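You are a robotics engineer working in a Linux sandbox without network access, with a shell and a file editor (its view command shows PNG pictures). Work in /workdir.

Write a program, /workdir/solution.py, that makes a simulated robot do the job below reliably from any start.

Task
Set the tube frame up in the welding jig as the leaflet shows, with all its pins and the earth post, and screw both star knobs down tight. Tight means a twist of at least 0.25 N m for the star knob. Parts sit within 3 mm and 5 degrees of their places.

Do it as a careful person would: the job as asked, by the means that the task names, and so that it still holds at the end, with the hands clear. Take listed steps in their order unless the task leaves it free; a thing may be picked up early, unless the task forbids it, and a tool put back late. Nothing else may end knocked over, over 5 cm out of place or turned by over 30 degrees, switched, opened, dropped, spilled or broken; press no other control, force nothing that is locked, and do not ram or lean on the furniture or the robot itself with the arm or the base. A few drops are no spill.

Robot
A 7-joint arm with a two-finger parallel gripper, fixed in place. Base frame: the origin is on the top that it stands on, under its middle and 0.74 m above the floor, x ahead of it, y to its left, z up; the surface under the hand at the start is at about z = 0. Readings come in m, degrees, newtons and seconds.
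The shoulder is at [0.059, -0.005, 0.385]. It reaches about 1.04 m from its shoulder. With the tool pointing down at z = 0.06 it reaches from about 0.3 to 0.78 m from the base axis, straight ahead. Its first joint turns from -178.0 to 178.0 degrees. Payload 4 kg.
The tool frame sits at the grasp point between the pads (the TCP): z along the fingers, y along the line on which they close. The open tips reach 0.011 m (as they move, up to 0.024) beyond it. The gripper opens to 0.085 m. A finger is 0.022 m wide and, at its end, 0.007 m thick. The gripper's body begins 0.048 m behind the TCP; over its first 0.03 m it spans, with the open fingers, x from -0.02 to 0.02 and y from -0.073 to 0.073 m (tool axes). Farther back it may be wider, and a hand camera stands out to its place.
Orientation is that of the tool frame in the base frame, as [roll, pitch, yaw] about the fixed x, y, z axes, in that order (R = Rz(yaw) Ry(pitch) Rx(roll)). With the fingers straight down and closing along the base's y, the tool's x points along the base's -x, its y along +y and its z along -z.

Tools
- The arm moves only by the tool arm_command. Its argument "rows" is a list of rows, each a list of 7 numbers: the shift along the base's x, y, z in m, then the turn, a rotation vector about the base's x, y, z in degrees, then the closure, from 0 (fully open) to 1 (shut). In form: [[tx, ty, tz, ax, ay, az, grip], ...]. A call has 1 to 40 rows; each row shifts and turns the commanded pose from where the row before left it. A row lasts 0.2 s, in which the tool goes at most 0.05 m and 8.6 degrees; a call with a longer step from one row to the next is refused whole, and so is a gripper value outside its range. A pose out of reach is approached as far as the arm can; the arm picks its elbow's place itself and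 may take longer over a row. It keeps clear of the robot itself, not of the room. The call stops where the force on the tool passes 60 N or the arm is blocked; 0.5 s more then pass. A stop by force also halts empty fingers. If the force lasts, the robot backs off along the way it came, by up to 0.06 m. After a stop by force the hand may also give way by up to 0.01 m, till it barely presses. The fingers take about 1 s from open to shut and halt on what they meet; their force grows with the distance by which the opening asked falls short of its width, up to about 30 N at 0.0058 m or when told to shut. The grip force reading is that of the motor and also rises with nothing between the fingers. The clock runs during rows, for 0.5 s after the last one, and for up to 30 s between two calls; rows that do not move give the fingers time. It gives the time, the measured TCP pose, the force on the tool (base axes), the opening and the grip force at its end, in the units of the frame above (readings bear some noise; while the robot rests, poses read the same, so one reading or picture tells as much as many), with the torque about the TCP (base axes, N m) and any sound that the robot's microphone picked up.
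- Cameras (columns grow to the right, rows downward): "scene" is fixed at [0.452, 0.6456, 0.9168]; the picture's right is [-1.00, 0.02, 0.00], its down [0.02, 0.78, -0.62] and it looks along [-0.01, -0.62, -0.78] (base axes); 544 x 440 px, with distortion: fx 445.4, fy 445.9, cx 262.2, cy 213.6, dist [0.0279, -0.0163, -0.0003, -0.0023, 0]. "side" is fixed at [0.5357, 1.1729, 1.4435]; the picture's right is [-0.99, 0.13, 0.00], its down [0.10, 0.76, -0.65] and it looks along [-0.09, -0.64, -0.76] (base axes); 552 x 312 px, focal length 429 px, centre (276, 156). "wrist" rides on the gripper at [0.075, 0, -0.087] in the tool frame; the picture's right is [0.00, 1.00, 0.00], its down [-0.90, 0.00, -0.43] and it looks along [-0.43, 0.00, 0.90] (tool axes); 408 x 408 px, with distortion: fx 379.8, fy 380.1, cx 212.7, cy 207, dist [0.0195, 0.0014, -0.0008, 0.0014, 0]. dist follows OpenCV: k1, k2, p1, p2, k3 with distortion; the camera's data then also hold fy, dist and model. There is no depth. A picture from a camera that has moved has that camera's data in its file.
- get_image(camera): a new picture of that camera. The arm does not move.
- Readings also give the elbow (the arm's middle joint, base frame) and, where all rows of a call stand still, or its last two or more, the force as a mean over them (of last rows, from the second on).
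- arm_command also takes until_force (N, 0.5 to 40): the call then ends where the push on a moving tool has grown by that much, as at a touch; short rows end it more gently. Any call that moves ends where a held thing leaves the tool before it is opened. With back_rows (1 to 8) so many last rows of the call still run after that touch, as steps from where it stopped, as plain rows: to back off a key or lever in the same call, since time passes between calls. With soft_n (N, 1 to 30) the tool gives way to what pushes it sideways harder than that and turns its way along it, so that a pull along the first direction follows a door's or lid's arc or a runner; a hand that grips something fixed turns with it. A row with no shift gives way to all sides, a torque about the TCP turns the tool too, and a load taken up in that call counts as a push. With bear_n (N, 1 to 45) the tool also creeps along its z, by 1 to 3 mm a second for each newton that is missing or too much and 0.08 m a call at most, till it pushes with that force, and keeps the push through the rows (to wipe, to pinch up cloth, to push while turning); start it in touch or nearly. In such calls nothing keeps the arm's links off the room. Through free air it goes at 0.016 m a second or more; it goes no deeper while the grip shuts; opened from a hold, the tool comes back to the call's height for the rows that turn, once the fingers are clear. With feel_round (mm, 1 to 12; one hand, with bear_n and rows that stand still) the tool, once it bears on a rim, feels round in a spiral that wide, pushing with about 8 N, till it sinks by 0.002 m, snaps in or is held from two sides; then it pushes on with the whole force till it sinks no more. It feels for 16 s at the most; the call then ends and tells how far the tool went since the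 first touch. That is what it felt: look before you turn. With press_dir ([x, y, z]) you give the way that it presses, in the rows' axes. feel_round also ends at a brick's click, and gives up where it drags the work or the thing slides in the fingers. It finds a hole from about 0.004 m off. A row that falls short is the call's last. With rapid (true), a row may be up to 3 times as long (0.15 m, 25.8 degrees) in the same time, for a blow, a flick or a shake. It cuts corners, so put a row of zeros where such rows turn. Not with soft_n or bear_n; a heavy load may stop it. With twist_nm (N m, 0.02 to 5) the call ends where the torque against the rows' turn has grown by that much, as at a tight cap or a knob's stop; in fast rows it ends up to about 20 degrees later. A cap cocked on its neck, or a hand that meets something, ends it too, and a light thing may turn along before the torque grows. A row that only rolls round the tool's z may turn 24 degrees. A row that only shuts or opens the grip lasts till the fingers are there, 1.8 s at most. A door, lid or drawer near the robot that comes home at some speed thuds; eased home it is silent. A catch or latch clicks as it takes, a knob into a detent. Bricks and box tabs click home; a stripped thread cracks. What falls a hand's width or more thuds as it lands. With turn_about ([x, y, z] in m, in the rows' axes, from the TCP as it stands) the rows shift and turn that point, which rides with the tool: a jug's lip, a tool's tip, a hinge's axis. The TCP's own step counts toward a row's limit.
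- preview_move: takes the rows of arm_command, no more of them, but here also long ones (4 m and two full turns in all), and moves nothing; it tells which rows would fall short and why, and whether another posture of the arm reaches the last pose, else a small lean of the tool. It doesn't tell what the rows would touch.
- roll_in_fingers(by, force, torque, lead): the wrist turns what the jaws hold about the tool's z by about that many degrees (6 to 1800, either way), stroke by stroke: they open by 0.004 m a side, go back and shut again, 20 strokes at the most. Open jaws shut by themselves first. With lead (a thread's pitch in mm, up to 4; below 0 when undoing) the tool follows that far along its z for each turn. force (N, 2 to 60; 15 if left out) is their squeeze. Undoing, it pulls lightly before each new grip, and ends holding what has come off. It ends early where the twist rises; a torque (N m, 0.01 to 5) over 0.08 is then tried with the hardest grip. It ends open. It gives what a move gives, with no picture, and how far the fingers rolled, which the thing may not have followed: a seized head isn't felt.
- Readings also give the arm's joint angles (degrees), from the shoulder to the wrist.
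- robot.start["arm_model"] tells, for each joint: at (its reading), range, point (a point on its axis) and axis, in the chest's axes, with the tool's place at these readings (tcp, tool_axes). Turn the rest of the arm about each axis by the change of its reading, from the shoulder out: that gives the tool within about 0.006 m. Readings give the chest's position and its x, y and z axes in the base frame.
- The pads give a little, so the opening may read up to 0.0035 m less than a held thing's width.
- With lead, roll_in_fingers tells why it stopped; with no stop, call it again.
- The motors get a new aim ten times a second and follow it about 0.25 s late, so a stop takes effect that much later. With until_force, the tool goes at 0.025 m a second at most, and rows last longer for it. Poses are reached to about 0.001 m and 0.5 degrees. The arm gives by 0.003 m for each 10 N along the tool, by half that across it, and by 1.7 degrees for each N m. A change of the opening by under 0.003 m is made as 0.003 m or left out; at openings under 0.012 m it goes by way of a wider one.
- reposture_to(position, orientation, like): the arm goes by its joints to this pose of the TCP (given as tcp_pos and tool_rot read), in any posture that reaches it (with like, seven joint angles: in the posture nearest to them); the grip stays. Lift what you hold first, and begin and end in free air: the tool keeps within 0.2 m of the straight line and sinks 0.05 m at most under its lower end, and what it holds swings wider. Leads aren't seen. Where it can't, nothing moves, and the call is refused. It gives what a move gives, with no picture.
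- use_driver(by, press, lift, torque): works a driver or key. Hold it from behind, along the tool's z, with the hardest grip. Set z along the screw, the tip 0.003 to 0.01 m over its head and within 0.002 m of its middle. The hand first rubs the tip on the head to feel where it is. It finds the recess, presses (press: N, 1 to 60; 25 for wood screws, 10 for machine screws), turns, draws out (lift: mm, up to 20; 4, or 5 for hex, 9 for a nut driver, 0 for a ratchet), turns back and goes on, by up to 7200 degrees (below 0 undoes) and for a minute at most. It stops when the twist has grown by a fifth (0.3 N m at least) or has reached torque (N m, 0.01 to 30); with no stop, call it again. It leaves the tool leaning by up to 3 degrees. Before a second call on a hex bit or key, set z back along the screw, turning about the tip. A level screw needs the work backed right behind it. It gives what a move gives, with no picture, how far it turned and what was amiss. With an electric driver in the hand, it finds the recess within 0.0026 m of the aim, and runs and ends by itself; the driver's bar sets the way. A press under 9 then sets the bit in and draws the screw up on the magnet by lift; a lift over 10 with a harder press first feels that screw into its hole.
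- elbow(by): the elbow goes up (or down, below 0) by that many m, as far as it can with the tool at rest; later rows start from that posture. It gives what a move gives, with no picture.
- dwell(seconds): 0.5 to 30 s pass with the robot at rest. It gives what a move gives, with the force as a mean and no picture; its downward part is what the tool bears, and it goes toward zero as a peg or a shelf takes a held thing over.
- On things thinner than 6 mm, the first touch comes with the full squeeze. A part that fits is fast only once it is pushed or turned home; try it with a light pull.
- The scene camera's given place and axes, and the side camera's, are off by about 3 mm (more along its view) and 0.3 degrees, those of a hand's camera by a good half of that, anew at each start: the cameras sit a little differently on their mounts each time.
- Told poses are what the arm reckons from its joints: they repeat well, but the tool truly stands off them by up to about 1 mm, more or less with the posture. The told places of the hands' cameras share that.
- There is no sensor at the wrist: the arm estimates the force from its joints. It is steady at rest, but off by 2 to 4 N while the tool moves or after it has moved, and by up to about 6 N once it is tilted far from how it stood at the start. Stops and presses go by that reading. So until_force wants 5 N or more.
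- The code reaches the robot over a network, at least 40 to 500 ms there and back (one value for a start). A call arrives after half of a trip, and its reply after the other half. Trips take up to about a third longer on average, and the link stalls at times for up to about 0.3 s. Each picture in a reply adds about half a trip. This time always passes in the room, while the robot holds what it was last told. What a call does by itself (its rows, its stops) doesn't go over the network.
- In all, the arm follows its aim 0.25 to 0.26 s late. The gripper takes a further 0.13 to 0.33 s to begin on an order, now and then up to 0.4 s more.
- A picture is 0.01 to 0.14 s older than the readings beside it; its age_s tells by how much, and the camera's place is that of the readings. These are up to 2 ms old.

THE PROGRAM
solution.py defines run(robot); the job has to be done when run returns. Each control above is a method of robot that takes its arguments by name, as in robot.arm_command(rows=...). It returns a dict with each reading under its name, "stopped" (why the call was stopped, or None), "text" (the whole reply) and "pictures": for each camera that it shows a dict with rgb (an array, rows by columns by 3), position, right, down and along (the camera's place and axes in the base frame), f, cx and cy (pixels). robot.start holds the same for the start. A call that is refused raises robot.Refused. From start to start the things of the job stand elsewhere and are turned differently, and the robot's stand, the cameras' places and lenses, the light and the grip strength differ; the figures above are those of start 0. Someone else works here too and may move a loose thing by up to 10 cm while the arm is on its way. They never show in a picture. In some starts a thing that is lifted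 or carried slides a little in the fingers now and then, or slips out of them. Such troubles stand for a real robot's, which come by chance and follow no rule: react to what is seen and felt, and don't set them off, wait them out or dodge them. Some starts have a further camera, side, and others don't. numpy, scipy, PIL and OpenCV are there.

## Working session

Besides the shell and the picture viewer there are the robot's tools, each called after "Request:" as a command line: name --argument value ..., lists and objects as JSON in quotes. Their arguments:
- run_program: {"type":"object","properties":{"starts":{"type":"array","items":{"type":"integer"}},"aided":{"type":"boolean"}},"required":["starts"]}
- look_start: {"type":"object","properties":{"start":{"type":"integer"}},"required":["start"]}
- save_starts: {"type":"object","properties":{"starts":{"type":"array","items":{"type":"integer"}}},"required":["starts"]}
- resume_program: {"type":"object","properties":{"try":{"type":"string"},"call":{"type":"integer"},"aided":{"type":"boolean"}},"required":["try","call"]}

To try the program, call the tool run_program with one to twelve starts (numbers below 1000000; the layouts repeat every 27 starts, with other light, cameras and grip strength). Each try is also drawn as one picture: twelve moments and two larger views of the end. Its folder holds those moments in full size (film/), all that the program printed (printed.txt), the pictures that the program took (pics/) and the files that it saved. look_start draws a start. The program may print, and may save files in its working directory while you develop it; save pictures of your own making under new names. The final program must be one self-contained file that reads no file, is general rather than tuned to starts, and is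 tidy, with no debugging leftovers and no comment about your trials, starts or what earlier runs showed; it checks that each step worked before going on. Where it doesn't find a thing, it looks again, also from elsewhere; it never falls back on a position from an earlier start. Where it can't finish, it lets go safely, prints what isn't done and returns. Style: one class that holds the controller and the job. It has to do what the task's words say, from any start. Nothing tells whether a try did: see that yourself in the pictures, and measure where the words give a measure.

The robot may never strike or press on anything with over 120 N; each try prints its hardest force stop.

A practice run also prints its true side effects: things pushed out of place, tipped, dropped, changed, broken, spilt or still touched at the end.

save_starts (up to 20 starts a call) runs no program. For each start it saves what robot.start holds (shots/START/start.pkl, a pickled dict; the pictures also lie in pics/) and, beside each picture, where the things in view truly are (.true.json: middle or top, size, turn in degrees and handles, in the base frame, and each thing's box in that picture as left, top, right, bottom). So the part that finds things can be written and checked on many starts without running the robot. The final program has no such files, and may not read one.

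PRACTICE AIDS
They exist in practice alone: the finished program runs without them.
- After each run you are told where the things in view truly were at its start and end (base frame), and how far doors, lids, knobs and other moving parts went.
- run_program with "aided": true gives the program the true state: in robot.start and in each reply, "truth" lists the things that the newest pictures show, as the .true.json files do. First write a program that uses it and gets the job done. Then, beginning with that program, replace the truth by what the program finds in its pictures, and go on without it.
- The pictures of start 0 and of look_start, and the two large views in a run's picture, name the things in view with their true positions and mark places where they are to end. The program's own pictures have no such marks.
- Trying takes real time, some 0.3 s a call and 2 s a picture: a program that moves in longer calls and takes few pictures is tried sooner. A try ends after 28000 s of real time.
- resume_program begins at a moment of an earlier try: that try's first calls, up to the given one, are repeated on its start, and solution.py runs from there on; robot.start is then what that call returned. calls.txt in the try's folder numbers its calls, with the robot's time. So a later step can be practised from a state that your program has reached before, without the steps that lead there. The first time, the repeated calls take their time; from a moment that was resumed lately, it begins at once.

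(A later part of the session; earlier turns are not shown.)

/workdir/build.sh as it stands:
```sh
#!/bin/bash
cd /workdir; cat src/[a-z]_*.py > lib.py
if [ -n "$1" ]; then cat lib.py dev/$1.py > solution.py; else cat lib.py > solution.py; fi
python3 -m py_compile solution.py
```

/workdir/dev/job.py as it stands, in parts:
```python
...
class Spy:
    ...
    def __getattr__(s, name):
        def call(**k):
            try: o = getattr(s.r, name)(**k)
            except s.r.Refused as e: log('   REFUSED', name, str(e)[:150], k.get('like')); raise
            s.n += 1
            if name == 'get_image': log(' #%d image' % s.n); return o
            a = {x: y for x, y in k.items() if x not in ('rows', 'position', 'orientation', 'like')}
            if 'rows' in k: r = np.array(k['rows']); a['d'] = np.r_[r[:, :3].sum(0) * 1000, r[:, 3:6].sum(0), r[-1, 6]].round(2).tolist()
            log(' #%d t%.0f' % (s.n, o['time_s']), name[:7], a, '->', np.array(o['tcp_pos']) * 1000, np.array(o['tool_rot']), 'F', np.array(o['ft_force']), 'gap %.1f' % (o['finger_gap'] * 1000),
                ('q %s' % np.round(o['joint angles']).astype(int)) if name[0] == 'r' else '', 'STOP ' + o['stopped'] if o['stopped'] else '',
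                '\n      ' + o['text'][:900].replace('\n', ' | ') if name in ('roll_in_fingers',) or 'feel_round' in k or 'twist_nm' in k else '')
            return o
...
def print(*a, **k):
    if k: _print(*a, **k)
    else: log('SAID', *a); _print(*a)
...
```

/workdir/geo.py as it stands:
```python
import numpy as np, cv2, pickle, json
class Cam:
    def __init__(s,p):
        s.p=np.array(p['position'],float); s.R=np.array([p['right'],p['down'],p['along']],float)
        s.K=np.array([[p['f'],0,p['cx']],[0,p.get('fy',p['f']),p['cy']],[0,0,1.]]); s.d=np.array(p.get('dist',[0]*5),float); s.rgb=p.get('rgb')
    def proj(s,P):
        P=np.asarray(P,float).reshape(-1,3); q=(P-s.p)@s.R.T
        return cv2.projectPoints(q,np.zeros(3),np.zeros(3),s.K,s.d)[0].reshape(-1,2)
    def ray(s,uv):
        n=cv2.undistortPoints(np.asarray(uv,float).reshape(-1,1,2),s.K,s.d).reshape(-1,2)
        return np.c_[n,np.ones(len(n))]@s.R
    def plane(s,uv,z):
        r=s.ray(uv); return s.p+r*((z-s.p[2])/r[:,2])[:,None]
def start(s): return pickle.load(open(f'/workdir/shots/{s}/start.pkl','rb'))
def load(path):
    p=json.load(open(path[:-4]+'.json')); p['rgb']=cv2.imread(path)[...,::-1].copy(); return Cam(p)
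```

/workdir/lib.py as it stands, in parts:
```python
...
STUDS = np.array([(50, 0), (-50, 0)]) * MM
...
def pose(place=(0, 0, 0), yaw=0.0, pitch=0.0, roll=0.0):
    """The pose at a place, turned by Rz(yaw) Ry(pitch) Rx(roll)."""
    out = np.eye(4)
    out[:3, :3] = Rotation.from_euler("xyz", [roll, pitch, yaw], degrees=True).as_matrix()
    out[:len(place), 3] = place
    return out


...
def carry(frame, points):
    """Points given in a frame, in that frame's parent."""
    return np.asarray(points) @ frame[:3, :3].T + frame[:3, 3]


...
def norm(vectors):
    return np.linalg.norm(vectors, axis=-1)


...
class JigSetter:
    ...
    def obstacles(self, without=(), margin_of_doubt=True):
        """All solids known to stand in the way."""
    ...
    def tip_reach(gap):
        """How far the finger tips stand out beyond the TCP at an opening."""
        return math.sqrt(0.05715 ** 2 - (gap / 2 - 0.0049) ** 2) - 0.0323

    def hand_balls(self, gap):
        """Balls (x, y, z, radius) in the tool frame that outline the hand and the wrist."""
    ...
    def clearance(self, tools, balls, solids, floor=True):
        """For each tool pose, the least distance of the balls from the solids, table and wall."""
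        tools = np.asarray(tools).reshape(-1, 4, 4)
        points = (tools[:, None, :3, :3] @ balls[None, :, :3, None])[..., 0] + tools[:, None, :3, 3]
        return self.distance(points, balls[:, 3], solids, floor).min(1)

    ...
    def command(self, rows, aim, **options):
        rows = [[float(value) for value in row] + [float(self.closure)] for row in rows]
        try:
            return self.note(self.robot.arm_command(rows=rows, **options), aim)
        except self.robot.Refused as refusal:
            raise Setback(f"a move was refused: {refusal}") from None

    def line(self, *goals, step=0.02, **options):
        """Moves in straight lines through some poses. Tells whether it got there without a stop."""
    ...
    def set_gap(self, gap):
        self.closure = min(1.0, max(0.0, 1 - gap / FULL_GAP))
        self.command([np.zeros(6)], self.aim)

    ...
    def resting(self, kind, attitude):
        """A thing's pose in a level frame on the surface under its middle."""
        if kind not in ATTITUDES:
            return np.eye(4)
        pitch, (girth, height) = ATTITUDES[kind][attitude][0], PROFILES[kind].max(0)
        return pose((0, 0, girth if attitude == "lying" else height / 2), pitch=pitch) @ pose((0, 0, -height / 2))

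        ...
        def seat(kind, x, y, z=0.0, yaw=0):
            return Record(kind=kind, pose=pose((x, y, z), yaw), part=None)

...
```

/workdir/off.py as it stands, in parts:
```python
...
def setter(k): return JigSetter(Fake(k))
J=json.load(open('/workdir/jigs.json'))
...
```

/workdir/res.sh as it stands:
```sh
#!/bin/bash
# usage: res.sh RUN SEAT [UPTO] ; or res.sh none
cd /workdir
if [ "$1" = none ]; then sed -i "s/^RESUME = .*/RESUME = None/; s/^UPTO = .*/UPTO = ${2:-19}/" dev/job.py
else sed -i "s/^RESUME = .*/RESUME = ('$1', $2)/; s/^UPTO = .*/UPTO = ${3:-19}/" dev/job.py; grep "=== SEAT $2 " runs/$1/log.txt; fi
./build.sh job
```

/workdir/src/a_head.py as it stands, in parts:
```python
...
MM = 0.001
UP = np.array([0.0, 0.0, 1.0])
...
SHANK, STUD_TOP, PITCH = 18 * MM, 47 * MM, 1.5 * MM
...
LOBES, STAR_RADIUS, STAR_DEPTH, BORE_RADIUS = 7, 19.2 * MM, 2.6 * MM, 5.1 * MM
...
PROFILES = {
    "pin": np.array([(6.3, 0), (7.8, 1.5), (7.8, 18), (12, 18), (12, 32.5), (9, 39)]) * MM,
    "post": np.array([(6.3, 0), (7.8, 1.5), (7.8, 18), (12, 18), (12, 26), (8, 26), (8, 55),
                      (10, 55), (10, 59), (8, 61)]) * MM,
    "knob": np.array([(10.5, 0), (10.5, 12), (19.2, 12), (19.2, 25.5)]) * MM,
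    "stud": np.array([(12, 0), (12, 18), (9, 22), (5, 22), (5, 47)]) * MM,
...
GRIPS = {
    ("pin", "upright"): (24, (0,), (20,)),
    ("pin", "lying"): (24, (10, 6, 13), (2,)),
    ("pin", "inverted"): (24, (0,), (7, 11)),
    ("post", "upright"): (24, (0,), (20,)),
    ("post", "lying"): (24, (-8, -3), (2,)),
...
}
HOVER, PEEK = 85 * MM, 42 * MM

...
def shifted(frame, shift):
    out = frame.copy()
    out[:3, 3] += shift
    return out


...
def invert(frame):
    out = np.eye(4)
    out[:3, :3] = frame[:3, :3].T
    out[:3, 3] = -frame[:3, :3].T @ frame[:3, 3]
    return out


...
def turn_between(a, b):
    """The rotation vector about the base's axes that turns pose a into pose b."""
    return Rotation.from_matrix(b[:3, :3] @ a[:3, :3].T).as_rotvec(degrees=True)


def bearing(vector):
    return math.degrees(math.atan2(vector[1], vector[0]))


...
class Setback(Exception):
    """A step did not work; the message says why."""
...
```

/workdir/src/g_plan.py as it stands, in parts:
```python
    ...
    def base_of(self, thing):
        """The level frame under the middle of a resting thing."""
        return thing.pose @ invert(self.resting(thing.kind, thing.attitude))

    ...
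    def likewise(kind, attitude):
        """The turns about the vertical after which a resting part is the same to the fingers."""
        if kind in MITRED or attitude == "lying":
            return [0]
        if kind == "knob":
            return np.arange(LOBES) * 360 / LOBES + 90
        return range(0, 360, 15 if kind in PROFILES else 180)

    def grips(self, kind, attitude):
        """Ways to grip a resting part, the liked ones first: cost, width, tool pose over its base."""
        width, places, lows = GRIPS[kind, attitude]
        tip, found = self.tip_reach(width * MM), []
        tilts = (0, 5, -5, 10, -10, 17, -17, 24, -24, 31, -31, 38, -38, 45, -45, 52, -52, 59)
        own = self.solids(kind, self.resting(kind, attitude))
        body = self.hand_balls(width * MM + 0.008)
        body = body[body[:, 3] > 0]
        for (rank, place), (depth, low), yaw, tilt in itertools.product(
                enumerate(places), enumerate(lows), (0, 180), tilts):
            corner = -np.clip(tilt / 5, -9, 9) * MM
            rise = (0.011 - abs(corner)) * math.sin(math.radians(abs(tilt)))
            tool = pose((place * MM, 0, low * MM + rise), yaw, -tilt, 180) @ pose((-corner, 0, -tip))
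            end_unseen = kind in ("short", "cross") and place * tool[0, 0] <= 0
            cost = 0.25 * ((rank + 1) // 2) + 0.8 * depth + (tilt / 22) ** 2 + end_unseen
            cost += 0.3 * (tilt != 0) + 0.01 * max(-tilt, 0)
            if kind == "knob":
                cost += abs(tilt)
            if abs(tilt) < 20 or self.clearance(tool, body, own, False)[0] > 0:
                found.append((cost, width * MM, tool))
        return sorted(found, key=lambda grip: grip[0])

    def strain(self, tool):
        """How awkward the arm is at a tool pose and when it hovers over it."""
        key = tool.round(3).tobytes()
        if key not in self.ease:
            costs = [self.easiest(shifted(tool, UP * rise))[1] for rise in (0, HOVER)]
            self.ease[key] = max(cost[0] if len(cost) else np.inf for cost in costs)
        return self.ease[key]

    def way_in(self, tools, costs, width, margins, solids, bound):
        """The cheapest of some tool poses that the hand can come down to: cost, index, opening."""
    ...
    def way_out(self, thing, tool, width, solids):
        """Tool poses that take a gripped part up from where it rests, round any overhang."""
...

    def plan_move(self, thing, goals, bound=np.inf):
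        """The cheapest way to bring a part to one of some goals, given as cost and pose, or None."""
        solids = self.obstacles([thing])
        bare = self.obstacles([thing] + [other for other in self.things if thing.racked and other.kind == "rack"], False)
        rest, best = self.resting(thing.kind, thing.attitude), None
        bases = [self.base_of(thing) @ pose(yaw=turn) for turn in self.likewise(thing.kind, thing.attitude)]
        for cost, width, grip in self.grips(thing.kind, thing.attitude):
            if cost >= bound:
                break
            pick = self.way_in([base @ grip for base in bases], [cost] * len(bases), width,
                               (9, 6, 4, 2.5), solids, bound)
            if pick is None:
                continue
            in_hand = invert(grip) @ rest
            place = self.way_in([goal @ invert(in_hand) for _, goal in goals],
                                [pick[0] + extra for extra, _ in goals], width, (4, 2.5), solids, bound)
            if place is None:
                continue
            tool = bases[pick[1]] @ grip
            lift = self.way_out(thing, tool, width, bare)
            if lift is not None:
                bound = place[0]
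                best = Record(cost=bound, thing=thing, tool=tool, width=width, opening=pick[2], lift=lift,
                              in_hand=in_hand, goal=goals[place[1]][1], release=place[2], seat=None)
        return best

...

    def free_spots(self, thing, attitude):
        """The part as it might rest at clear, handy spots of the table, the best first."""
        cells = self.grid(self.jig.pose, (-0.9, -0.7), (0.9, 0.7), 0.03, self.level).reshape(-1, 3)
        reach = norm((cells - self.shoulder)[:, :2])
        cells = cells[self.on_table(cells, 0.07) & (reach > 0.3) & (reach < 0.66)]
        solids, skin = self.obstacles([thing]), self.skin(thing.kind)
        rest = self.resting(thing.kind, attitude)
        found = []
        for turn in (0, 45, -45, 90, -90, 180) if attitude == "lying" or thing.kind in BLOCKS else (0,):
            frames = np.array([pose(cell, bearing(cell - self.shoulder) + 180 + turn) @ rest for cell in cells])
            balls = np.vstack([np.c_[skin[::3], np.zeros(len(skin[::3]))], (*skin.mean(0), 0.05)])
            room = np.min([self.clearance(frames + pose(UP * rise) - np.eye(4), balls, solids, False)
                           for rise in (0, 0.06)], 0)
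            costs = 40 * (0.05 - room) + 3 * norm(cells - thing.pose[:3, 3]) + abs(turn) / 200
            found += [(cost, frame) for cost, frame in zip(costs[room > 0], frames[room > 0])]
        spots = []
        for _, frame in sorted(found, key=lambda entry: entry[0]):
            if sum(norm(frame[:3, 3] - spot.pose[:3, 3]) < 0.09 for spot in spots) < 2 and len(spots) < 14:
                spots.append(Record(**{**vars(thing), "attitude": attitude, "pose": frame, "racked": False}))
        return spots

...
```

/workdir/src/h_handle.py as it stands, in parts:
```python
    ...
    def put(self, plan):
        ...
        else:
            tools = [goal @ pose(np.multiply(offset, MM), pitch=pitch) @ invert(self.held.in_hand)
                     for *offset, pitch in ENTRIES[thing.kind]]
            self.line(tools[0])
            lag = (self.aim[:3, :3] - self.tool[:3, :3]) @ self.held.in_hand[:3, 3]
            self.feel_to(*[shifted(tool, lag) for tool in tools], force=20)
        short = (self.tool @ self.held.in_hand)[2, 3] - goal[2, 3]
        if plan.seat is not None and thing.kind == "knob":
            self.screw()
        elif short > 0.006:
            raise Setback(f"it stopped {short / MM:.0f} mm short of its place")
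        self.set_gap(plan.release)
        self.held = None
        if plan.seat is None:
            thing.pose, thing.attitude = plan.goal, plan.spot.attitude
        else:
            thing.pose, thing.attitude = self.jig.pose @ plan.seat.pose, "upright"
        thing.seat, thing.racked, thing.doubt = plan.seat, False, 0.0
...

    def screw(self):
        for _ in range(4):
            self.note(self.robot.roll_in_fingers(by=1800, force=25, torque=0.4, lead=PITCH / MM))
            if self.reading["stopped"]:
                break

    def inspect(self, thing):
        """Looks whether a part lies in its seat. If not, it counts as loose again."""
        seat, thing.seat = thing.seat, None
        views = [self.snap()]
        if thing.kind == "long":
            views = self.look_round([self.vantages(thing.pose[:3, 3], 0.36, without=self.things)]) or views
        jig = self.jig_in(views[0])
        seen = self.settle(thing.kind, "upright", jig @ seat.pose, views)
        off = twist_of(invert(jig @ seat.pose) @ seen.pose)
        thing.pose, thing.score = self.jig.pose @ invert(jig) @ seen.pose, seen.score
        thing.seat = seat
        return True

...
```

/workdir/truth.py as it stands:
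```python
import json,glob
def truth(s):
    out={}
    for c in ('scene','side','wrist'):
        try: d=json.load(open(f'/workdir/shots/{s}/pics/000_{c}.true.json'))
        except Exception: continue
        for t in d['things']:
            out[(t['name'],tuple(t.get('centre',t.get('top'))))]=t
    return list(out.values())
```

View /workdir/runs/018_start10/film.png

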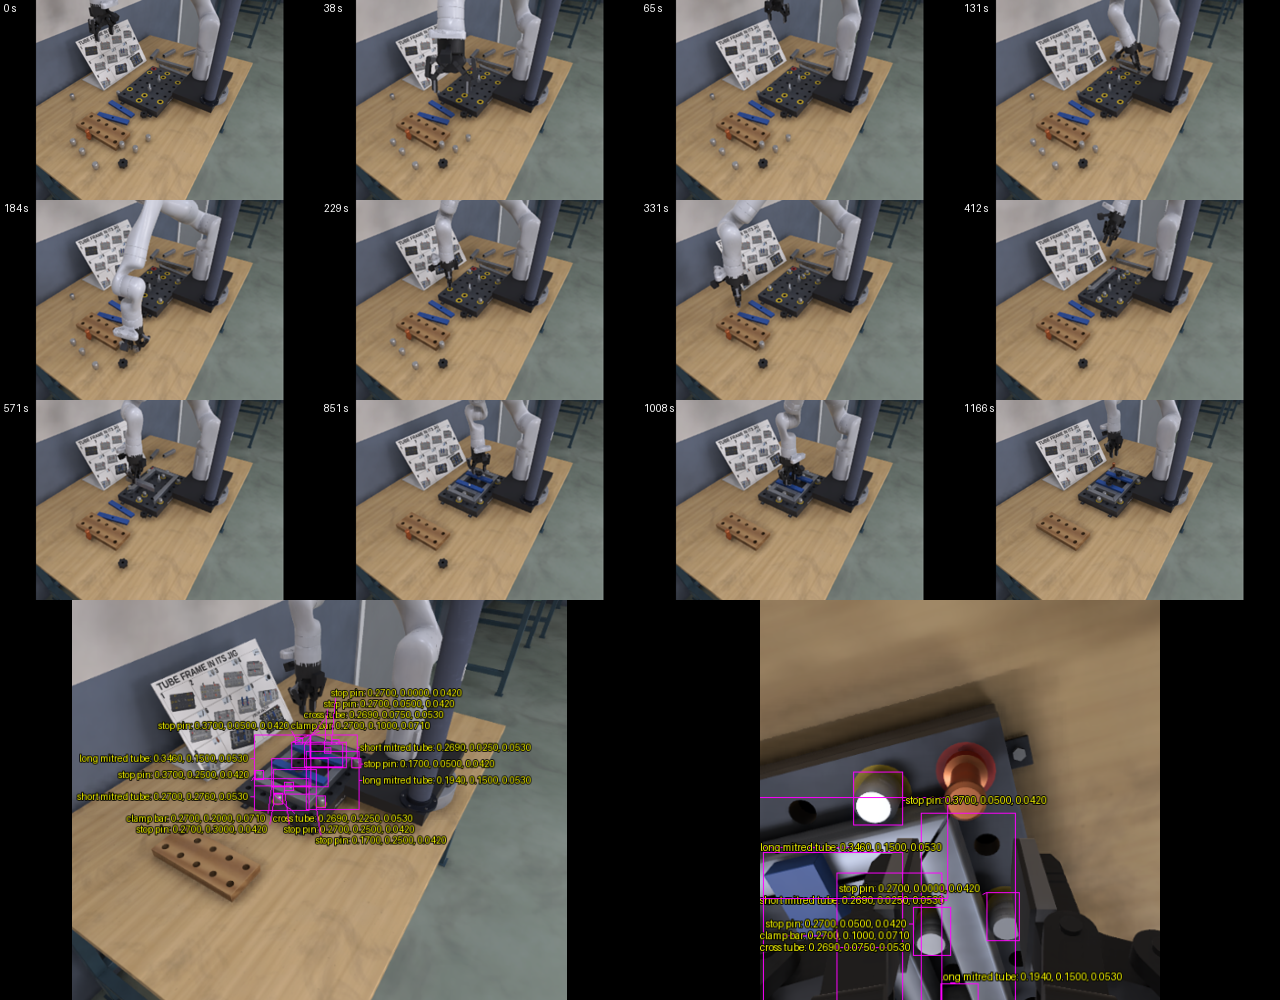

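```bash
cd /workdir; cat > t16.py <<'E'
from off import *
j=setter(0); print(j.limits)
for s in range(27):
    j=setter(s); x,y,t=J[str(s)]; jig=pose((x,y,0.04),t)
    d=[norm((carry(jig,[*st,0])-j.shoulder)[:2]) for st in STUDS]
    print(s,np.round(d,3),j.shoulder.round(3),end=' | ' if s%2==0 else '\n')
E
python3 t16.py; echo; grep -n -A60 "=== SEAT 7 " runs/018_start2/log.txt | tail -32 | cut -c1-230
```

```text
[[-175. -126. -175.    2. -175. -117. -175.]
 [ 175.  126.  175.  145.  175.  117.  175.]]
0 [0.254 0.309] [ 0.06  -0.     0.385] | 1 [0.235 0.295] [ 0.06  -0.     0.385]
2 [0.282 0.334] [0.06  0.    0.385] | 3 [0.306 0.355] [ 0.06  -0.     0.385]
4 [0.269 0.305] [ 0.06  -0.     0.385] | 5 [0.259 0.296] [0.06  0.    0.385]
6 [0.246 0.301] [ 0.06  -0.     0.385] | 7 [0.304 0.361] [0.06  0.    0.385]
8 [0.296 0.344] [0.06  0.    0.385] | 9 [0.228 0.287] [ 0.06  -0.     0.385]
10 [0.242 0.3  ] [0.06  0.    0.385] | 11 [0.279 0.328] [0.06  0.    0.385]
12 [0.232 0.276] [ 0.06  -0.     0.385] | 13 [0.314 0.391] [ 0.06  -0.     0.385]
14 [0.304 0.354] [0.06  0.    0.385] | 15 [0.292 0.352] [0.06  0.    0.385]
16 [0.299 0.348] [ 0.06  -0.     0.385] | 17 [0.352 0.425] [0.06  0.    0.385]
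18 [0.279 0.319] [ 0.06  -0.     0.385] | 19 [0.238 0.295] [ 0.06  -0.     0.385]
20 [0.306 0.366] [ 0.06  -0.     0.385] | 21 [0.305 0.352] [ 0.06  -0.     0.385]
22 [0.234 0.293] [0.06  0.    0.384] | 23 [0.231 0.273] [0.06  0.    0.385]
24 [0.236 0.292] [0.06  0.    0.385] | 25 [0.267 0.303] [0.06  0.    0.385]
26 [0.305 0.365] [0.06  0.    0.385] | 
320-PLAN 2.3s ('pin', 'lying', array([320.12, 436.76,  12.83]), 'seat', 'cost 3.8', 'tilt', 24, -66, 'open 42', 'hand', array([27.93, -0.  , 30.79]), 1)
321- #176 t428 arm_com {'d': [0.0, 0.0, 0.0, 0.0, 0.0, 0.0, 0.51]} -> [315.3 428.5 113.1] [-179.8   30.4   59.1] F [ 2.  -1.6 -1.6] gap 41.6   
322-      e [ 0.45  0.4  -0.26] [-0.04  0.22 -0.2 ]
323- #177 t432 repostu {} -> [322.3 435.  120.8] [179.1   3.1  59. ] F [ 0.5 -0.8 -2.5] gap 42.1 q [59 48 -1 90  2 45 -2]  
324- #178 t435 repostu {} -> [297.7 405.  184.6] [-179.9  -23.9   59.3] F [-1.  -0.4 -3.6] gap 41.6 q [ 59  30   0 125   4   2  -4]  
325- #179 t436 repostu {} -> [300.8 403.8 114.6] [-179.9  -23.9   59.3] F [ 0.8 -0.7 -1.5] gap 42.1 q [ 59  41   0 126   1 -11  -1]  
326- #180 image
327-RELOC 0.2s True pin lying [320.11 435.65  12.83] yaw -120.5 score 1.32
328- #181 t438 arm_com {'d': [-0.51, -0.82, -25.0, -0.0, 0.0, -0.87, 0.51]} -> [299.9 403.6  89. ] [179.9 -24.2  58.5] F [ 0.2 -2.  -0.4] gap 41.6   
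329-      e [-0.24  0.33 -0.6 ] [ 0.12 -0.18  0.13]
330- #182 t441 arm_com {'until_force': 8, 'd': [0.0, 0.0, -60.0, 0.0, 0.0, 0.0, 0.51]} -> [299.7 403.1  29.6] [179.9 -24.2  58.5] F [-0.8 -1.6  0.1] gap 41.6   
331-      e [-0.44 -0.17  0.  ] [ 0.12 -0.18  0.13]
332- #183 t443 arm_com {'d': [0.0, 0.0, 0.0, 0.0, 0.0, 0.0, 1.0]} -> [299.7 403.2  29.8] [179.9 -24.2  58.5] F [-0.9 -1.6  0.3] gap 23.5   
333-      e [-0.44 -0.07  0.2 ] [ 0.12 -0.18  0.13]
334- #184 t445 arm_com {'d': [0.0, 0.0, 85.0, 0.0, 0.0, 0.0, 1.0]} -> [300.1 403.3 114.7] [179.9 -24.2  58.5] F [ 0.  -1.4 -1.4] gap 23.5   
335-      e [-0.04  0.03  0.1 ] [ 0.12 -0.18  0.13]
336- #185 t448 repostu {} -> [319.3 151.2 200. ] [-179.8    0.    29.3] F [ 0.6 -1.7 -2.6] gap 23.5 q [ 30  20   0 130   0  30   0]  
337- #186 t451 repostu {} -> [331.2 224.5 159.9] [176.1  32.1  70.7] F [-1.   1.6 -3.1] gap 23.5 q [51 47 -1 97 16 67 10]  
338- #187 t454 repostu {} -> [315.9 316.2 149.5] [-179.6   65.8  105.6] F [-1.  -0.7 -2.5] gap 23.5 q [ 73  73   0  64  30 103  22]  
339- #188 t455 arm_com {'d': [0.0, 0.0, -43.0, 0.0, 0.0, 0.0, 1.0]} -> [315.9 316.4 106.5] [-179.7   65.7  105.4] F [-1.6  0.4 -2.6] gap 23.5   
340-      e [0.11 0.18 0.26] [0.06 0.15 0.13]
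341- #189 image
342-HOLD [ 2.5  -0.03  0.44  0.   -0.27 -0.  ] like 0.36
343-JIG [ 0.32 -0.07 -0.2   0.01  0.02  0.04]
344- #190 t457 arm_com {'d': [0.06, -0.35, -17.68, 0.29, 0.04, -0.02, 1.0]} -> [316.  316.   88.8] [-179.6   65.7  105.5] F [ 0.   0.6 -3.8] gap 23.5   
345-      e [0.15 0.13 0.24] [-0.23  0.14  0.16]
346- #191 t459 arm_com {'until_force': 20, 'd': [0.07, 0.16, -23.05, 0.0, 0.0, 0.0, 1.0]} -> [316.1 316.5  78.9] [-179.7   65.7  105.3] F [-3.  -0.9 -1.4] gap 23.5  STOP stopped in row 7: the force on the tool changed by as much a
347-      e [ 0.18  0.46 13.39] [-0.22  0.1   0.05]
348-SAID pin: it stopped 12 mm short of its place
349-Traceback (most recent call last):
350-  File "solution.py", line 1537, in install
351-    self.put(plan)
```

```bash
cd /workdir; python3 - <<'E'
import re
p='src/g_plan.py'; s=open(p).read()
s=s.replace("return np.arange(LOBES) * 360 / LOBES + 90","return np.arange(LOBES) * 360 / LOBES")
old=s[s.index("    def grips(self"):s.index("    def strain(self")]
new='''    def grip_pose(self, width, place, low, yaw, tilt):
        """The tool's pose over a part's base; a tilt above 0 raises the camera's side."""
        corner = -np.clip(tilt / 5, -9, 9) * MM
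        rise = (0.011 - abs(corner)) * math.sin(math.radians(abs(tilt)))
        return pose((place, 0, low + rise), yaw, -tilt, 180) @ pose((-corner, 0, -self.tip_reach(width)))

    def grips(self, kind, attitude):
        """Ways to grip a resting part, the liked ones first."""
        width, places, lows = GRIPS[kind, attitude]
        own = self.solids(kind, self.resting(kind, attitude))
        body = self.hand_balls(width * MM + 0.008)
        body, found = body[body[:, 3] > 0], []
        for (rank, place), (depth, low), yaw, tilt in itertools.product(
                enumerate(places), enumerate(lows), (0, 180), TILTS):
            tool = self.grip_pose(width * MM, place * MM, low * MM, yaw, tilt)
            end_unseen = kind in ("short", "cross") and place * tool[0, 0] <= 0
            cost = 0.25 * ((rank + 1) // 2) + 0.8 * depth + (tilt / 22) ** 2 + end_unseen
            cost += 0.3 * (tilt != 0) + 0.01 * max(-tilt, 0)
            if abs(tilt) < 20 or self.clearance(tool, body, own, False)[0] > 0:
                found.append(Record(cost=cost, width=width * MM, tool=tool, place=place, yaw=yaw, tilt=tilt))
        return sorted(found, key=lambda grip: grip.cost)

'''
s=s.replace(old,new)
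old=s[s.index("    def plan_move(self"):s.index("    def free_spots(self")]
new='''    def plan_move(self, thing, goals, bound=np.inf, fits=lambda grip: True):
        """The cheapest way to bring a part to one of some goals, given as cost and pose, or None."""
        solids = self.obstacles([thing])
        bare = self.obstacles([thing] + [other for other in self.things if thing.racked and other.kind == "rack"], False)
        rest, best = self.resting(thing.kind, thing.attitude), None
        bases = [self.base_of(thing) @ pose(yaw=turn) for turn in self.likewise(thing.kind, thing.attitude)]
        for grip in filter(fits, self.grips(thing.kind, thing.attitude)):
            if grip.cost >= bound:
                break
            pick = self.way_in([base @ grip.tool for base in bases], [grip.cost] * len(bases), grip.width,
                               (9, 6, 4, 2.5), solids, bound)
            if pick is None:
                continue
            in_hand = invert(grip.tool) @ rest
            place = self.way_in([goal @ invert(in_hand) for _, goal in goals],
                                [pick[0] + extra for extra, _ in goals], grip.width, (4, 2.5), solids, bound)
            if place is None:
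                continue
            tool = bases[pick[1]] @ grip.tool
            lift = self.way_out(thing, tool, grip.width, bare)
            if lift is not None:
                bound = place[0]
                best = Record(cost=bound, thing=thing, tool=tool, width=grip.width, opening=pick[2], lift=lift,
                              in_hand=in_hand, goal=goals[place[1]][1], release=place[2], seat=None)
        return best

    def plan_stroke(self, seated):
        """The longest stroke that the arm can turn a seated knob by: first pose, angle, hand's tilt."""
        width, _, (low,) = GRIPS["knob", "upright"]
        balls, solids = self.hand_balls((width + 12) * MM), self.obstacles()
        outward = bearing(seated[:3, 3] - self.shoulder)
        for (lobes, tilt), middle in itertools.product(((5, 0), (3, 0), (2, -10), (2, -17), (1, -17)), (0, 40, -40)):
            sweep, grip = lobes * 360 / LOBES, self.grip_pose(width * MM, 0, low * MM, 0, tilt)
            knobs = [pose(seated[:3, 3], outward + middle + turn)
                     for turn in np.linspace(sweep / 2, -sweep / 2, 3 * lobes + 1)]
            tools = [knob @ grip for knob in knobs]
            if all(np.isfinite(self.strain(tool)) for tool in tools) and self.clearance(tools, balls, solids).min() > 0.003:
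                return knobs[0], sweep, tilt
        raise Setback("there is no room to turn it")

    def plan_seating(self, thing, seat, bound=np.inf):
        """A way to bring a part straight to its seat. A pin may be let go a little above it."""
        if thing.attitude == "inverted" or (thing.kind, thing.attitude) == ("knob", "lying"):
            return None
        seated = self.jig.pose @ seat.pose
        if thing.kind == "knob":
            first, _, tilt = self.plan_stroke(seated)
            plan = self.plan_move(thing, [(0, first)], bound, lambda grip: (grip.yaw, grip.tilt) == (0, tilt))
        elif thing.kind in PROFILES:
            plan = self.plan_move(thing, [(0.4 * drop, shifted(seated @ pose(yaw=turn), UP * drop * MM))
                                          for drop in (0, 3, 6, 9) for turn in range(0, 360, 15)], bound)
        else:
            goals = [(0, seated @ pose(yaw=turn)) for turn in self.likewise(thing.kind, "upright")]
            plan = self.plan_move(thing, goals, bound, lambda grip: thing.kind != "bar" or grip.place == 0)
        if plan is not None:
            plan.seat = seat
        return plan

'''
s=s.replace(old,new)
open(p,'w').write(s)
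p='src/a_head.py'; s=open(p).read()
s=s.replace("HOVER, PEEK = 85 * MM, 42 * MM","TILTS = (0, 5, -5, 10, -10, 17, -17, 24, -24, 31, -31, 38, -38, 45, -45, 52, -52, 59)\nHOVER, PEEK = 85 * MM, 42 * MM")
open(p,'w').write(s)

p='src/h_handle.py'; s=open(p).read()
s=s.replace("            self.screw()\n","            self.screw(goal)\n")
old=s[s.index("    def screw(self"):s.index("    def inspect(self")]
new='''    def swing(self, axis, angle, step=8.0, lead=0.0, **options):
        """Turns the tool about the vertical through a point, clockwise for an angle above 0, along a thread."""
        count = math.ceil(abs(angle) / step)
        tools = [pose(axis - UP * lead * turn / 360, -turn) @ pose(-axis) @ self.aim
                 for turn in np.linspace(0, angle, count + 1)]
        rows = [np.r_[b[:3, 3] - a[:3, 3], turn_between(a, b)] for a, b in itertools.pairwise(tools)]
        return self.command(rows, tools[-1], **options)

    def screw(self, seated):
        _, sweep, _ = self.plan_stroke(seated)
        axis = seated[:3, 3]
        self.swing(axis, sweep, lead=PITCH, twist_nm=0.3)
        z = self.tool[2, 3]
        self.line(shifted(self.aim, UP * (z + 0.003 - self.aim[2, 3])))
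        print("pull", (self.tool[2, 3] - z) / MM)
        self.line(shifted(self.aim, -UP * 0.003))
        turned = sweep
        for _ in range(30):
            self.set_gap(0.047)
            self.swing(axis, -turned)
            self.set_gap(0)
            before = self.aim
            free = self.swing(axis, sweep, lead=PITCH, twist_nm=0.3)
            if not free:
                break
        for _ in range(2):
            self.set_gap(0.047)
            self.swing(axis, -25)
            self.set_gap(0)
            for _ in range(6):
                self.swing(axis, 1, 0.5)
        self.set_gap(0.047)
        self.swing(axis, -25)
        self.set_gap(0)
        self.swing(axis, 20, 0.5, twist_nm=0.5)

'''
s=s.replace(old,new)
open(p,'w').write(s)
p='dev/job.py'; s=open(p).read()
s=s.replace("""('q %s' % np.round(o['joint angles']).astype(int)) if name[0] == 'r' else '',""","""'Tz %.2f' % o['ft_torque'][2], ('q %s' % np.round(o['joint angles']).astype(int)) if name[0] == 'r' or 'twist_nm' in k else '',""")
s=s.replace("""if name in ('roll_in_fingers',) or 'feel_round' in k or 'twist_nm' in k else ''""","""if name in ('roll_in_fingers',) or 'feel_round' in k else ''""")
open(p,'w').write(s)
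E
./res.sh 018_start10 16 18
```

```text
=== SEAT 16 knob [50.  0. 37.] call 336
```

Request:
resume_program --try "018_start10" --call 336

```text
start 10: the program ran to its end; ended at 1085 s after 154 calls; force stops 0; side effects: none; picture: runs/019_start10/film.png
truly, at the start (base frame, m): short mitred tube middle [0.122, -0.247, 0.013], turned 97.0 degrees; long mitred tube middle [0.253, -0.074, 0.013], turned -4.0 degrees; cross tube middle [0.411, -0.279, 0.013], turned -101.0 degrees; clamp bar middle [0.335, 0.374, 0.006], turned -6.0 degrees; short mitred tube middle [0.276, -0.387, 0.013], turned -116.0 degrees; long mitred tube middle [0.315, -0.149, 0.013], turned 3.0 degrees; cross tube middle [0.496, -0.21, 0.013], turned 99.0 degrees; clamp bar middle [0.325, 0.451, 0.006], turned 13.0 degrees; stop pin middle [0.608, 0.455, 0.02], turned 59.0 degrees; stop pin middle [0.114, 0.544, 0.02], turned 126.0 degrees; stop pin middle [0.362, 0.658, 0.02], turned 174.0 degrees; stop pin middle [0.292, 0.671, 0.02], turned 141.0 degrees; stop pin middle [0.176, 0.557, 0.02], turned 75.0 degrees; stop pin middle [0.414, 0.3, 0.02], turned -131.0 degrees; stop pin middle [0.101, 0.466, 0.02], turned -5.0 degrees; stop pin middle [0.2, 0.688, 0.02], turned -141.0 degrees
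truly, at the end (base frame, m): short mitred tube middle [0.269, 0.025, 0.053], turned 0.0 degrees; long mitred tube middle [0.346, 0.15, 0.053], turned 90.0 degrees; cross tube middle [0.269, 0.225, 0.053], turned 0.0 degrees; clamp bar middle [0.27, 0.1, 0.071], turned 0.0 degrees; short mitred tube middle [0.27, 0.276, 0.053], turned 180.0 degrees; long mitred tube middle [0.194, 0.15, 0.053], turned -90.0 degrees; cross tube middle [0.269, 0.075, 0.053], turned 180.0 degrees; clamp bar middle [0.27, 0.2, 0.071], turned 0.0 degrees; stop pin middle [0.37, 0.25, 0.042], turned 58.0 degrees; stop pin middle [0.37, 0.05, 0.042], turned 35.0 degrees; stop pin middle [0.27, 0.25, 0.042], turned 159.0 degrees; stop pin middle [0.27, 0.05, 0.042], turned -144.0 degrees; stop pin middle [0.27, 0.3, 0.042], turned 134.0 degrees; stop pin middle [0.17, 0.25, 0.042], turned -40.0 degrees; stop pin middle [0.17, 0.05, 0.042], turned -51.0 degrees; stop pin middle [0.27, 0.0, 0.042], turned -141.0 degrees
pull 0.10000000000000286
pull 0.0
real 570 calls 490
```

```bash
cd /workdir; grep -E "twist_nm|HOLD|INSP|PLAN|until_force': 20|-1\.0, 1\.0\]" runs/019_start10/log.txt | sed -E "s/arm_com//; s/'twist_nm': /tw/; s/'d': \[[^]]*, ([-0-9.]+), 1.0\]/\1/; s/ +/ /g; s/stopped in//" | cut -c1-215
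```

```text
PLAN 0.1s ('knob', 'upright', array([202.91, 354.36, 1.15]), 'seat', 'cost 0.7', 'tilt', -10, -10, 'open 55', 'hand', array([ 4.18, -0. , 35.58]), 1)
HOLD [ 0.02 0.09 -0.09 0. -0.12 0. ] like 0.47
 #348 t716 {'until_force': 20, 0.0} -> [271. 101.9 122.6] [180. 9.8 76.8] F [-0.3 -1. 11.4] gap 38.0 Tz 0.03 
 #349 t720 {tw0.3, -102.86} -> [272.1 98.9 122. ] [-179.8 9.9 -25.6] F [-1.7 -1.3 9.7] gap 38.0 Tz 0.15 q [ 12 33 -5 139 -15 16 -27] 
 #355 t732 {tw0.3, -102.86} -> [272.5 98.9 122.1] [179.9 9.9 -25.9] F [-0.7 -2. -0.3] gap 37.2 Tz 0.04 q [ 13 33 -4 139 -16 16 -27] 
 #359 t742 {tw0.3, -102.86} -> [272.4 98.9 122.4] [-180. 9.6 -26.1] F [-0.7 -2.2 0.3] gap 38.0 Tz 0.02 q [ 13 33 -4 139 -16 16 -27] 
 #363 t752 {tw0.3, -102.86} -> [272.3 98.9 122.4] [-179.9 9.7 -25.8] F [-0.5 -0.7 -0.4] gap 37.7 Tz 0.17 q [ 13 33 -4 139 -16 16 -26] 
 #367 t761 {tw0.3, -102.86} -> [272.3 98.7 122.4] [-179.9 9.8 -26. ] F [-0.1 -1. -1.3] gap 38.0 Tz 0.07 q [ 12 33 -5 139 -15 16 -28] 
 #371 t772 {tw0.3, -102.86} -> [272.5 98.9 122.3] [179.9 9.5 -25.9] F [ 1. -5. -0.7] gap 37.7 Tz 0.10 q [ 13 33 -4 140 -15 15 -28] 
 #375 t783 {tw0.3, -102.86} -> [272.2 99. 121.9] [-179.9 9.8 -25.9] F [ 1.3 -4.1 -3.2] gap 37.7 Tz 0.06 q [ 13 33 -4 139 -16 16 -27] 
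 #379 t794 {tw0.3, -102.86} -> [272.4 98.7 122.1] [-179.9 9.7 -25.9] F [ 1.5 -2.3 0.9] gap 38.0 Tz -0.08 q [ 13 33 -4 140 -16 15 -26] 
 #383 t805 {tw0.3, -102.86} -> [272.5 98.8 122.8] [-180. 9.9 -26. ] F [ 0.3 -1.6 -0.6] gap 37.7 Tz 0.14 q [ 13 33 -4 139 -17 16 -26] 
 #387 t816 {tw0.3, -102.86} -> [273. 98.7 121.9] [-179.9 9.5 -25.9] F [ 1.9 -2.2 -0.2] gap 38.0 Tz 0.22 q [ 13 33 -4 140 -17 15 -26] 
 #391 t825 {tw0.3, -102.86} -> [272.8 98.7 122.3] [-179.8 9.8 -26. ] F [-0.1 -1.9 -0.1] gap 37.2 Tz 0.08 q [ 13 33 -4 139 -17 16 -25] 
 #395 t834 {tw0.3, -102.86} -> [272.3 101.5 123. ] [-179.8 9.5 39.5] F [ 0.3 -0.7 -0.6] gap 38.0 Tz 0.17 q [ 24 33 -5 137 13 20 -1] STOP  row 6: the torque grew by the amount asked; the commanded pose is now the mea
 #399 t839 {-1.0} -> [271.5 102.2 123.3] [-179.6 9.5 63.6] F [-1. -0.8 -0.2] gap 37.7 Tz 0.24 
 #400 t840 {-1.0} -> [271.5 102.2 123.3] [-179.6 9.5 62.6] F [-0.9 -1.6 -0.7] gap 37.7 Tz 0.20 
 #401 t841 {-1.0} -> [271.6 102.2 123.3] [-179.6 9.5 61.6] F [ 0. -1.6 0.3] gap 37.7 Tz 0.19 
 #402 t842 {-1.0} -> [271.6 102.1 123.3] [-179.6 9.5 60.8] F [-0.3 -1.5 -0.2] gap 37.7 Tz 0.19 
 #403 t844 {-1.0} -> [271.7 102.1 123.3] [-179.6 9.5 59.6] F [-0.2 -1.6 0.2] gap 37.7 Tz 0.16 
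 #404 t844 {-1.0} -> [271.7 102.1 123.3] [-179.6 9.5 58.9] F [-0.8 -2.8 0. ] gap 37.7 Tz 0.20 
 #408 t850 {-1.0} -> [270.8 102.7 123.5] [-179.8 9.4 82.9] F [-0.5 -2.8 3.9] gap 37.7 Tz 0.20 
 #409 t851 {-1.0} -> [270.8 102.7 123.5] [-179.8 9.4 81.6] F [-1. -2.5 2.9] gap 37.7 Tz 0.20 
 #410 t852 {-1.0} -> [270.9 102.7 123.5] [-179.7 9.4 80.7] F [ 0. -2.4 2.8] gap 37.7 Tz 0.17 
 #411 t853 {-1.0} -> [270.9 102.7 123.5] [-179.7 9.4 79.9] F [-0.4 -1.5 2.3] gap 37.7 Tz 0.14 
 #412 t854 {-1.0} -> [271. 102.6 123.5] [-179.7 9.4 78.6] F [-0.3 -2.3 1.6] gap 37.7 Tz 0.12 
 #413 t855 {-1.0} -> [271.1 102.6 123.5] [-179.6 9.4 77.6] F [-0.7 -1.6 2.3] gap 37.7 Tz 0.15 
 #417 t869 {tw0.5, -20.0} -> [270.8 103.4 123.5] [-179.9 9.5 82.7] F [3.4 0.3 0.1] gap 37.2 Tz 0.23 q [ 32 33 -4 140 34 17 14] 
INSPECT True knob [ 2.21 -0.33 -5.07] score 0.44
PLAN 0.1s ('knob', 'upright', array([118.25, 621.47, 1.15]), 'seat', 'cost 0.4', 'tilt', 0, 0, 'open 55', 'hand', array([ 0. , -0. , 34.21]), 1)
HOLD [-0.17 0.14 -0.16 0. -0.02 -0. ] like 0.42
 #434 t900 {'until_force': 20, 0.0} -> [270.5 199.9 121.5] [179.8 0. 172.2] F [-1.8 -2.4 9.7] gap 38.0 Tz 0.11 
 #435 t908 {tw0.3, -257.14} -> [270.5 200.2 120.3] [179.8 0. -84.9] F [-2.1 -2.6 11. ] gap 38.0 Tz 0.10 q [ 77 40 47 137 -67 31 -59] 
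 #441 t930 {tw0.3, -257.14} -> [270.5 199.8 120.6] [180. -0.1 -84.9] F [-2.1 -3.7 -1.9] gap 37.2 Tz 0.08 q [ 77 40 47 137 -67 31 -59] 
 #445 t950 {tw0.3, -257.14} -> [270.4 199.7 120.5] [179.9 -0.1 -85. ] F [ 0.3 -3.2 -2.6] gap 38.0 Tz 0.02 q [ 77 40 48 137 -67 31 -59] 
 #449 t969 {tw0.3, -257.14} -> [270.4 199.9 120.8] [179.8 0.1 -85. ] F [-0.6 -2. -0.5] gap 37.7 Tz 0.14 q [ 78 41 48 137 -68 32 -58] 
 #453 t990 {tw0.3, -257.14} -> [270.4 199.8 121. ] [179.8 -0.2 -84.9] F [ 0.3 -1.6 -2. ] gap 37.7 Tz 0.08 q [ 78 41 49 137 -68 33 -58] 
 #457 t1008 {tw0.3, -257.14} -> [270.6 199.7 120.7] [-180. 0. -84.8] F [-0.5 -1. -0.4] gap 38.0 Tz 0.12 q [ 78 41 50 137 -68 33 -57] 
 #461 t1027 {tw0.3, -257.14} -> [270.4 199.9 120.7] [-179.8 0. -84.8] F [-1.9 -1.3 -3. ] gap 37.2 Tz 0.00 q [ 79 41 50 137 -69 32 -57] 
 #465 t1047 {tw0.3, -257.14} -> [270.4 199.7 120.9] [179.9 0.1 -84.8] F [-0.6 -0.1 -0.3] gap 38.0 Tz 0.12 q [ 79 41 50 137 -69 33 -57] 
 #469 t1052 {-1.0} -> [270.4 200.1 121.7] [179.9 0.2 -60.8] F [-0.6 -1.7 -1.6] gap 38.0 Tz 0.18 
 #470 t1054 {-1.0} -> [270.4 200.1 121.7] [179.9 0.2 -62. ] F [-1. -1.1 -1.5] gap 38.0 Tz 0.24 
 #471 t1055 {-1.0} -> [270.4 200.1 121.7] [179.9 0.2 -62.8] F [-0.1 -0.7 -0.9] gap 38.0 Tz 0.23 
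 #472 t1056 {-1.0} -> [270.4 200.1 121.7] [179.9 0.2 -64. ] F [ 0. -1.1 -0.2] gap 38.0 Tz 0.16 
 #473 t1057 {-1.0} -> [270.4 200.1 121.7] [179.9 0.2 -64.7] F [ 0. -1.8 -0.5] gap 38.0 Tz 0.19 
 #474 t1058 {-1.0} -> [270.4 200.1 121.7] [179.9 0.2 -65.9] F [-0.5 -2.4 0.6] gap 38.0 Tz 0.18 
 #478 t1063 {-1.0} -> [270.7 199.8 121.5] [180. -0.1 -41.9] F [-1. -1.6 -1. ] gap 38.0 Tz 0.11 
 #479 t1064 {-1.0} -> [270.7 199.7 121.5] [-180. -0.1 -43.1] F [-0.8 -2. -1. ] gap 38.0 Tz 0.15 
 #480 t1065 {-1.0} -> [270.7 199.7 121.5] [-180. -0.1 -43.8] F [-0.5 -2.1 -0.8] gap 38.0 Tz 0.13 
 #481 t1066 {-1.0} -> [270.7 199.7 121.5] [180. -0.1 -45. ] F [-2.3 -2.1 0.1] gap 38.0 Tz 0.10 
 #482 t1068 {-1.0} -> [270.7 199.7 121.5] [-180. -0.1 -45.8] F [-1.1 -3.1 -0.6] gap 38.0 Tz 0.09 
 #483 t1068 {-1.0} -> [270.7 199.7 121.5] [-180. -0.1 -47.1] F [-0.6 -1.7 -1.1] gap 38.0 Tz 0.04 
 #487 t1082 {tw0.5, -20.0} -> [270.3 200.2 121.6] [179.9 -0.1 -41.9] F [-0.6 0. -0.1] gap 37.7 Tz 0.20 q [ 73 38 41 137 -63 27 -20] 
INSPECT True knob [-0.04 -0.14 25.58] score 0.64
```

```bash
cd /workdir; grep -A1 -E "^ #(43[5-9]|44[0-6]|46[1-6]) " runs/019_start10/log.txt | sed -E "s/arm_com//; s/ +/ /g" | cut -c1-200; sed -n '440,446p' runs/019_start10/calls.txt | cut -c1-400
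```

```text
 #435 t908 {'twist_nm': 0.3, 'd': [0.39, 0.17, -1.07, 0.0, -0.0, -257.14, 1.0]} -> [270.5 200.2 120.3] [179.8 0. -84.9] F [-2.1 -2.6 11. ] gap 38.0 Tz 0.10 q [ 77 40 47 137 -67 31 -59] 
 e [-0.15 0.26 3.98] [0. 0.19 0.19]
 #436 t909 {'d': [0.0, 0.0, 6.98, 0.0, 0.0, 0.0, 1.0]} -> [270.5 200.2 120.3] [179.8 0. -84.9] F [ -0.2 -2.1 -13.3] gap 38.0 Tz 0.11 
 e [-0.15 0.26 -3. ] [0. 0.19 0.19]
--
 #437 t910 {'d': [0.0, 0.0, -3.0, 0.0, 0.0, 0.0, 1.0]} -> [270.5 200.2 120.3] [179.8 0. -84.9] F [-1.4 -3.3 -3.1] gap 38.0 Tz 0.10 
 e [-0.15 0.26 0. ] [0. 0.19 0.19]
 #438 t912 {'d': [0.0, 0.0, 0.0, 0.0, 0.0, 0.0, 0.45]} -> [270.4 200.5 121.4] [179.8 0. -84.9] F [-0.5 -2.3 -1.5] gap 46.8 Tz 0.07 
 e [-0.25 0.56 1.1 ] [0. 0.19 0.19]
 #439 t919 {'d': [-0.39, -0.17, 0.0, -0.0, -0.0, 257.14, 0.45]} -> [270.2 200.1 121.6] [179.9 0. 172.3] F [-0.5 0. -1.1] gap 46.8 Tz 0.09 
 e [-0.06 0.33 1.3 ] [ 0.09 -0.03 0.25]
 #440 t921 {'d': [0.0, 0.0, 0.0, 0.0, 0.0, 0.0, 1.0]} -> [270.1 200.3 121.6] [179.9 0. 172.1] F [-1.8 -0.9 -0.8] gap 37.2 Tz 0.11 
 e [-0.16 0.53 1.3 ] [ 0.09 -0.03 0.05]
 #441 t930 {'twist_nm': 0.3, 'd': [0.39, 0.17, -1.07, 0.0, -0.0, -257.14, 1.0]} -> [270.5 199.8 120.6] [180. -0.1 -84.9] F [-2.1 -3.7 -1.9] gap 37.2 Tz 0.08 q [ 77 40 47 137 -67 31 -59] 
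 e [-0.15 -0.14 1.37] [-0.08 -0.01 0.19]
 #442 t932 {'d': [0.0, 0.0, 0.0, 0.0, 0.0, 0.0, 0.45]} -> [270.5 199.8 121.3] [180. -0.1 -84.9] F [-1.9 -0.7 -1.6] gap 47.6 Tz 0.10 
 e [-0.15 -0.14 2.07] [-0.08 -0.01 0.19]
 #443 t939 {'d': [-0.39, -0.17, 0.0, -0.0, 0.0, 257.14, 0.45]} -> [270.5 200.3 121.5] [-180. 0.1 172.1] F [-0.9 -1.9 -1.5] gap 47.6 Tz 0.14 
 e [0.24 0.53 2.27] [-0.02 -0.12 0.05]
 #444 t941 {'d': [0.0, 0.0, 0.0, 0.0, 0.0, 0.0, 1.0]} -> [270.1 200.2 121.5] [179.9 0.1 171.9] F [-2.3 -1.7 0.1] gap 38.0 Tz 0.09 
 e [-0.16 0.43 2.27] [ 0.08 -0.13 -0.15]
 #445 t950 {'twist_nm': 0.3, 'd': [0.39, 0.17, -1.07, 0.0, -0.0, -257.14, 1.0]} -> [270.4 199.7 120.5] [179.9 -0.1 -85. ] F [ 0.3 -3.2 -2.6] gap 38.0 Tz 0.02 q [ 77 40 48 137 -67 31 -59] 
 e [-0.25 -0.24 2.34] [-0.09 0.09 0.09]
 #446 t952 {'d': [0.0, 0.0, 0.0, 0.0, 0.0, 0.0, 0.45]} -> [270.4 199.7 121.2] [179.9 -0.1 -85. ] F [ 0.1 -2. -0.1] gap 46.8 Tz -0.01 
 e [-0.25 -0.24 3.04] [-0.09 0.09 0.09]
--
 #461 t1027 {'twist_nm': 0.3, 'd': [0.39, 0.17, -1.07, 0.0, -0.0, -257.14, 1.0]} -> [270.4 199.9 120.7] [-179.8 0. -84.8] F [-1.9 -1.3 -3. ] gap 37.2 Tz 0.00 q [ 79 41 50 137 -69 32 -57] 
 e [-0.25 -0.04 6.83] [ 0.04 -0.2 0.29]
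 #462 t1029 {'d': [0.0, 0.0, 0.0, 0.0, 0.0, 0.0, 0.45]} -> [270.4 199.7 121.3] [-179.8 0. -85.3] F [-0.9 -1.8 -1.1] gap 47.6 Tz 0.00 
 e [-0.25 -0.24 7.43] [ 0.04 -0.2 -0.21]
 #463 t1037 {'d': [-0.39, -0.17, 0.0, -0.0, 0.0, 257.14, 0.45]} -> [270.2 199.2 121.8] [179.9 0.1 172.2] F [-0.4 -3.5 -1.3] gap 47.6 Tz 0.09 
 e [-0.06 -0.57 7.93] [ 0.08 -0.13 0.15]
 #464 t1038 {'d': [0.0, 0.0, 0.0, 0.0, 0.0, 0.0, 1.0]} -> [270. 200. 121.7] [179.8 0.1 172.2] F [-2.1 -2.7 -0.5] gap 38.0 Tz 0.10 
 e [-0.26 0.23 7.83] [ 0.17 -0.15 0.15]
 #465 t1047 {'twist_nm': 0.3, 'd': [0.39, 0.17, -1.07, 0.0, -0.0, -257.14, 1.0]} -> [270.4 199.7 120.9] [179.9 0.1 -84.8] F [-0.6 -0.1 -0.3] gap 38.0 Tz 0.12 q [ 79 41 50 137 -69 33 -57] 
 e [-0.25 -0.24 8.1 ] [0.11 0.1 0.29]
 #466 t1048 {'d': [0.0, 0.0, 0.0, 0.0, 0.0, 0.0, 0.45]} -> [270.4 199.7 120.9] [179.9 0.1 -84.8] F [-0.4 -0.1 -0.5] gap 46.8 Tz 0.09 
 e [0. 0. 0.] [0. 0. 0.]
440 920.8 s arm_command
441 930.1 s arm_command
442 932.1 s arm_command
443 939.4 s arm_command
444 941.4 s arm_command
445 949.8 s arm_command
446 951.8 s arm_command
```

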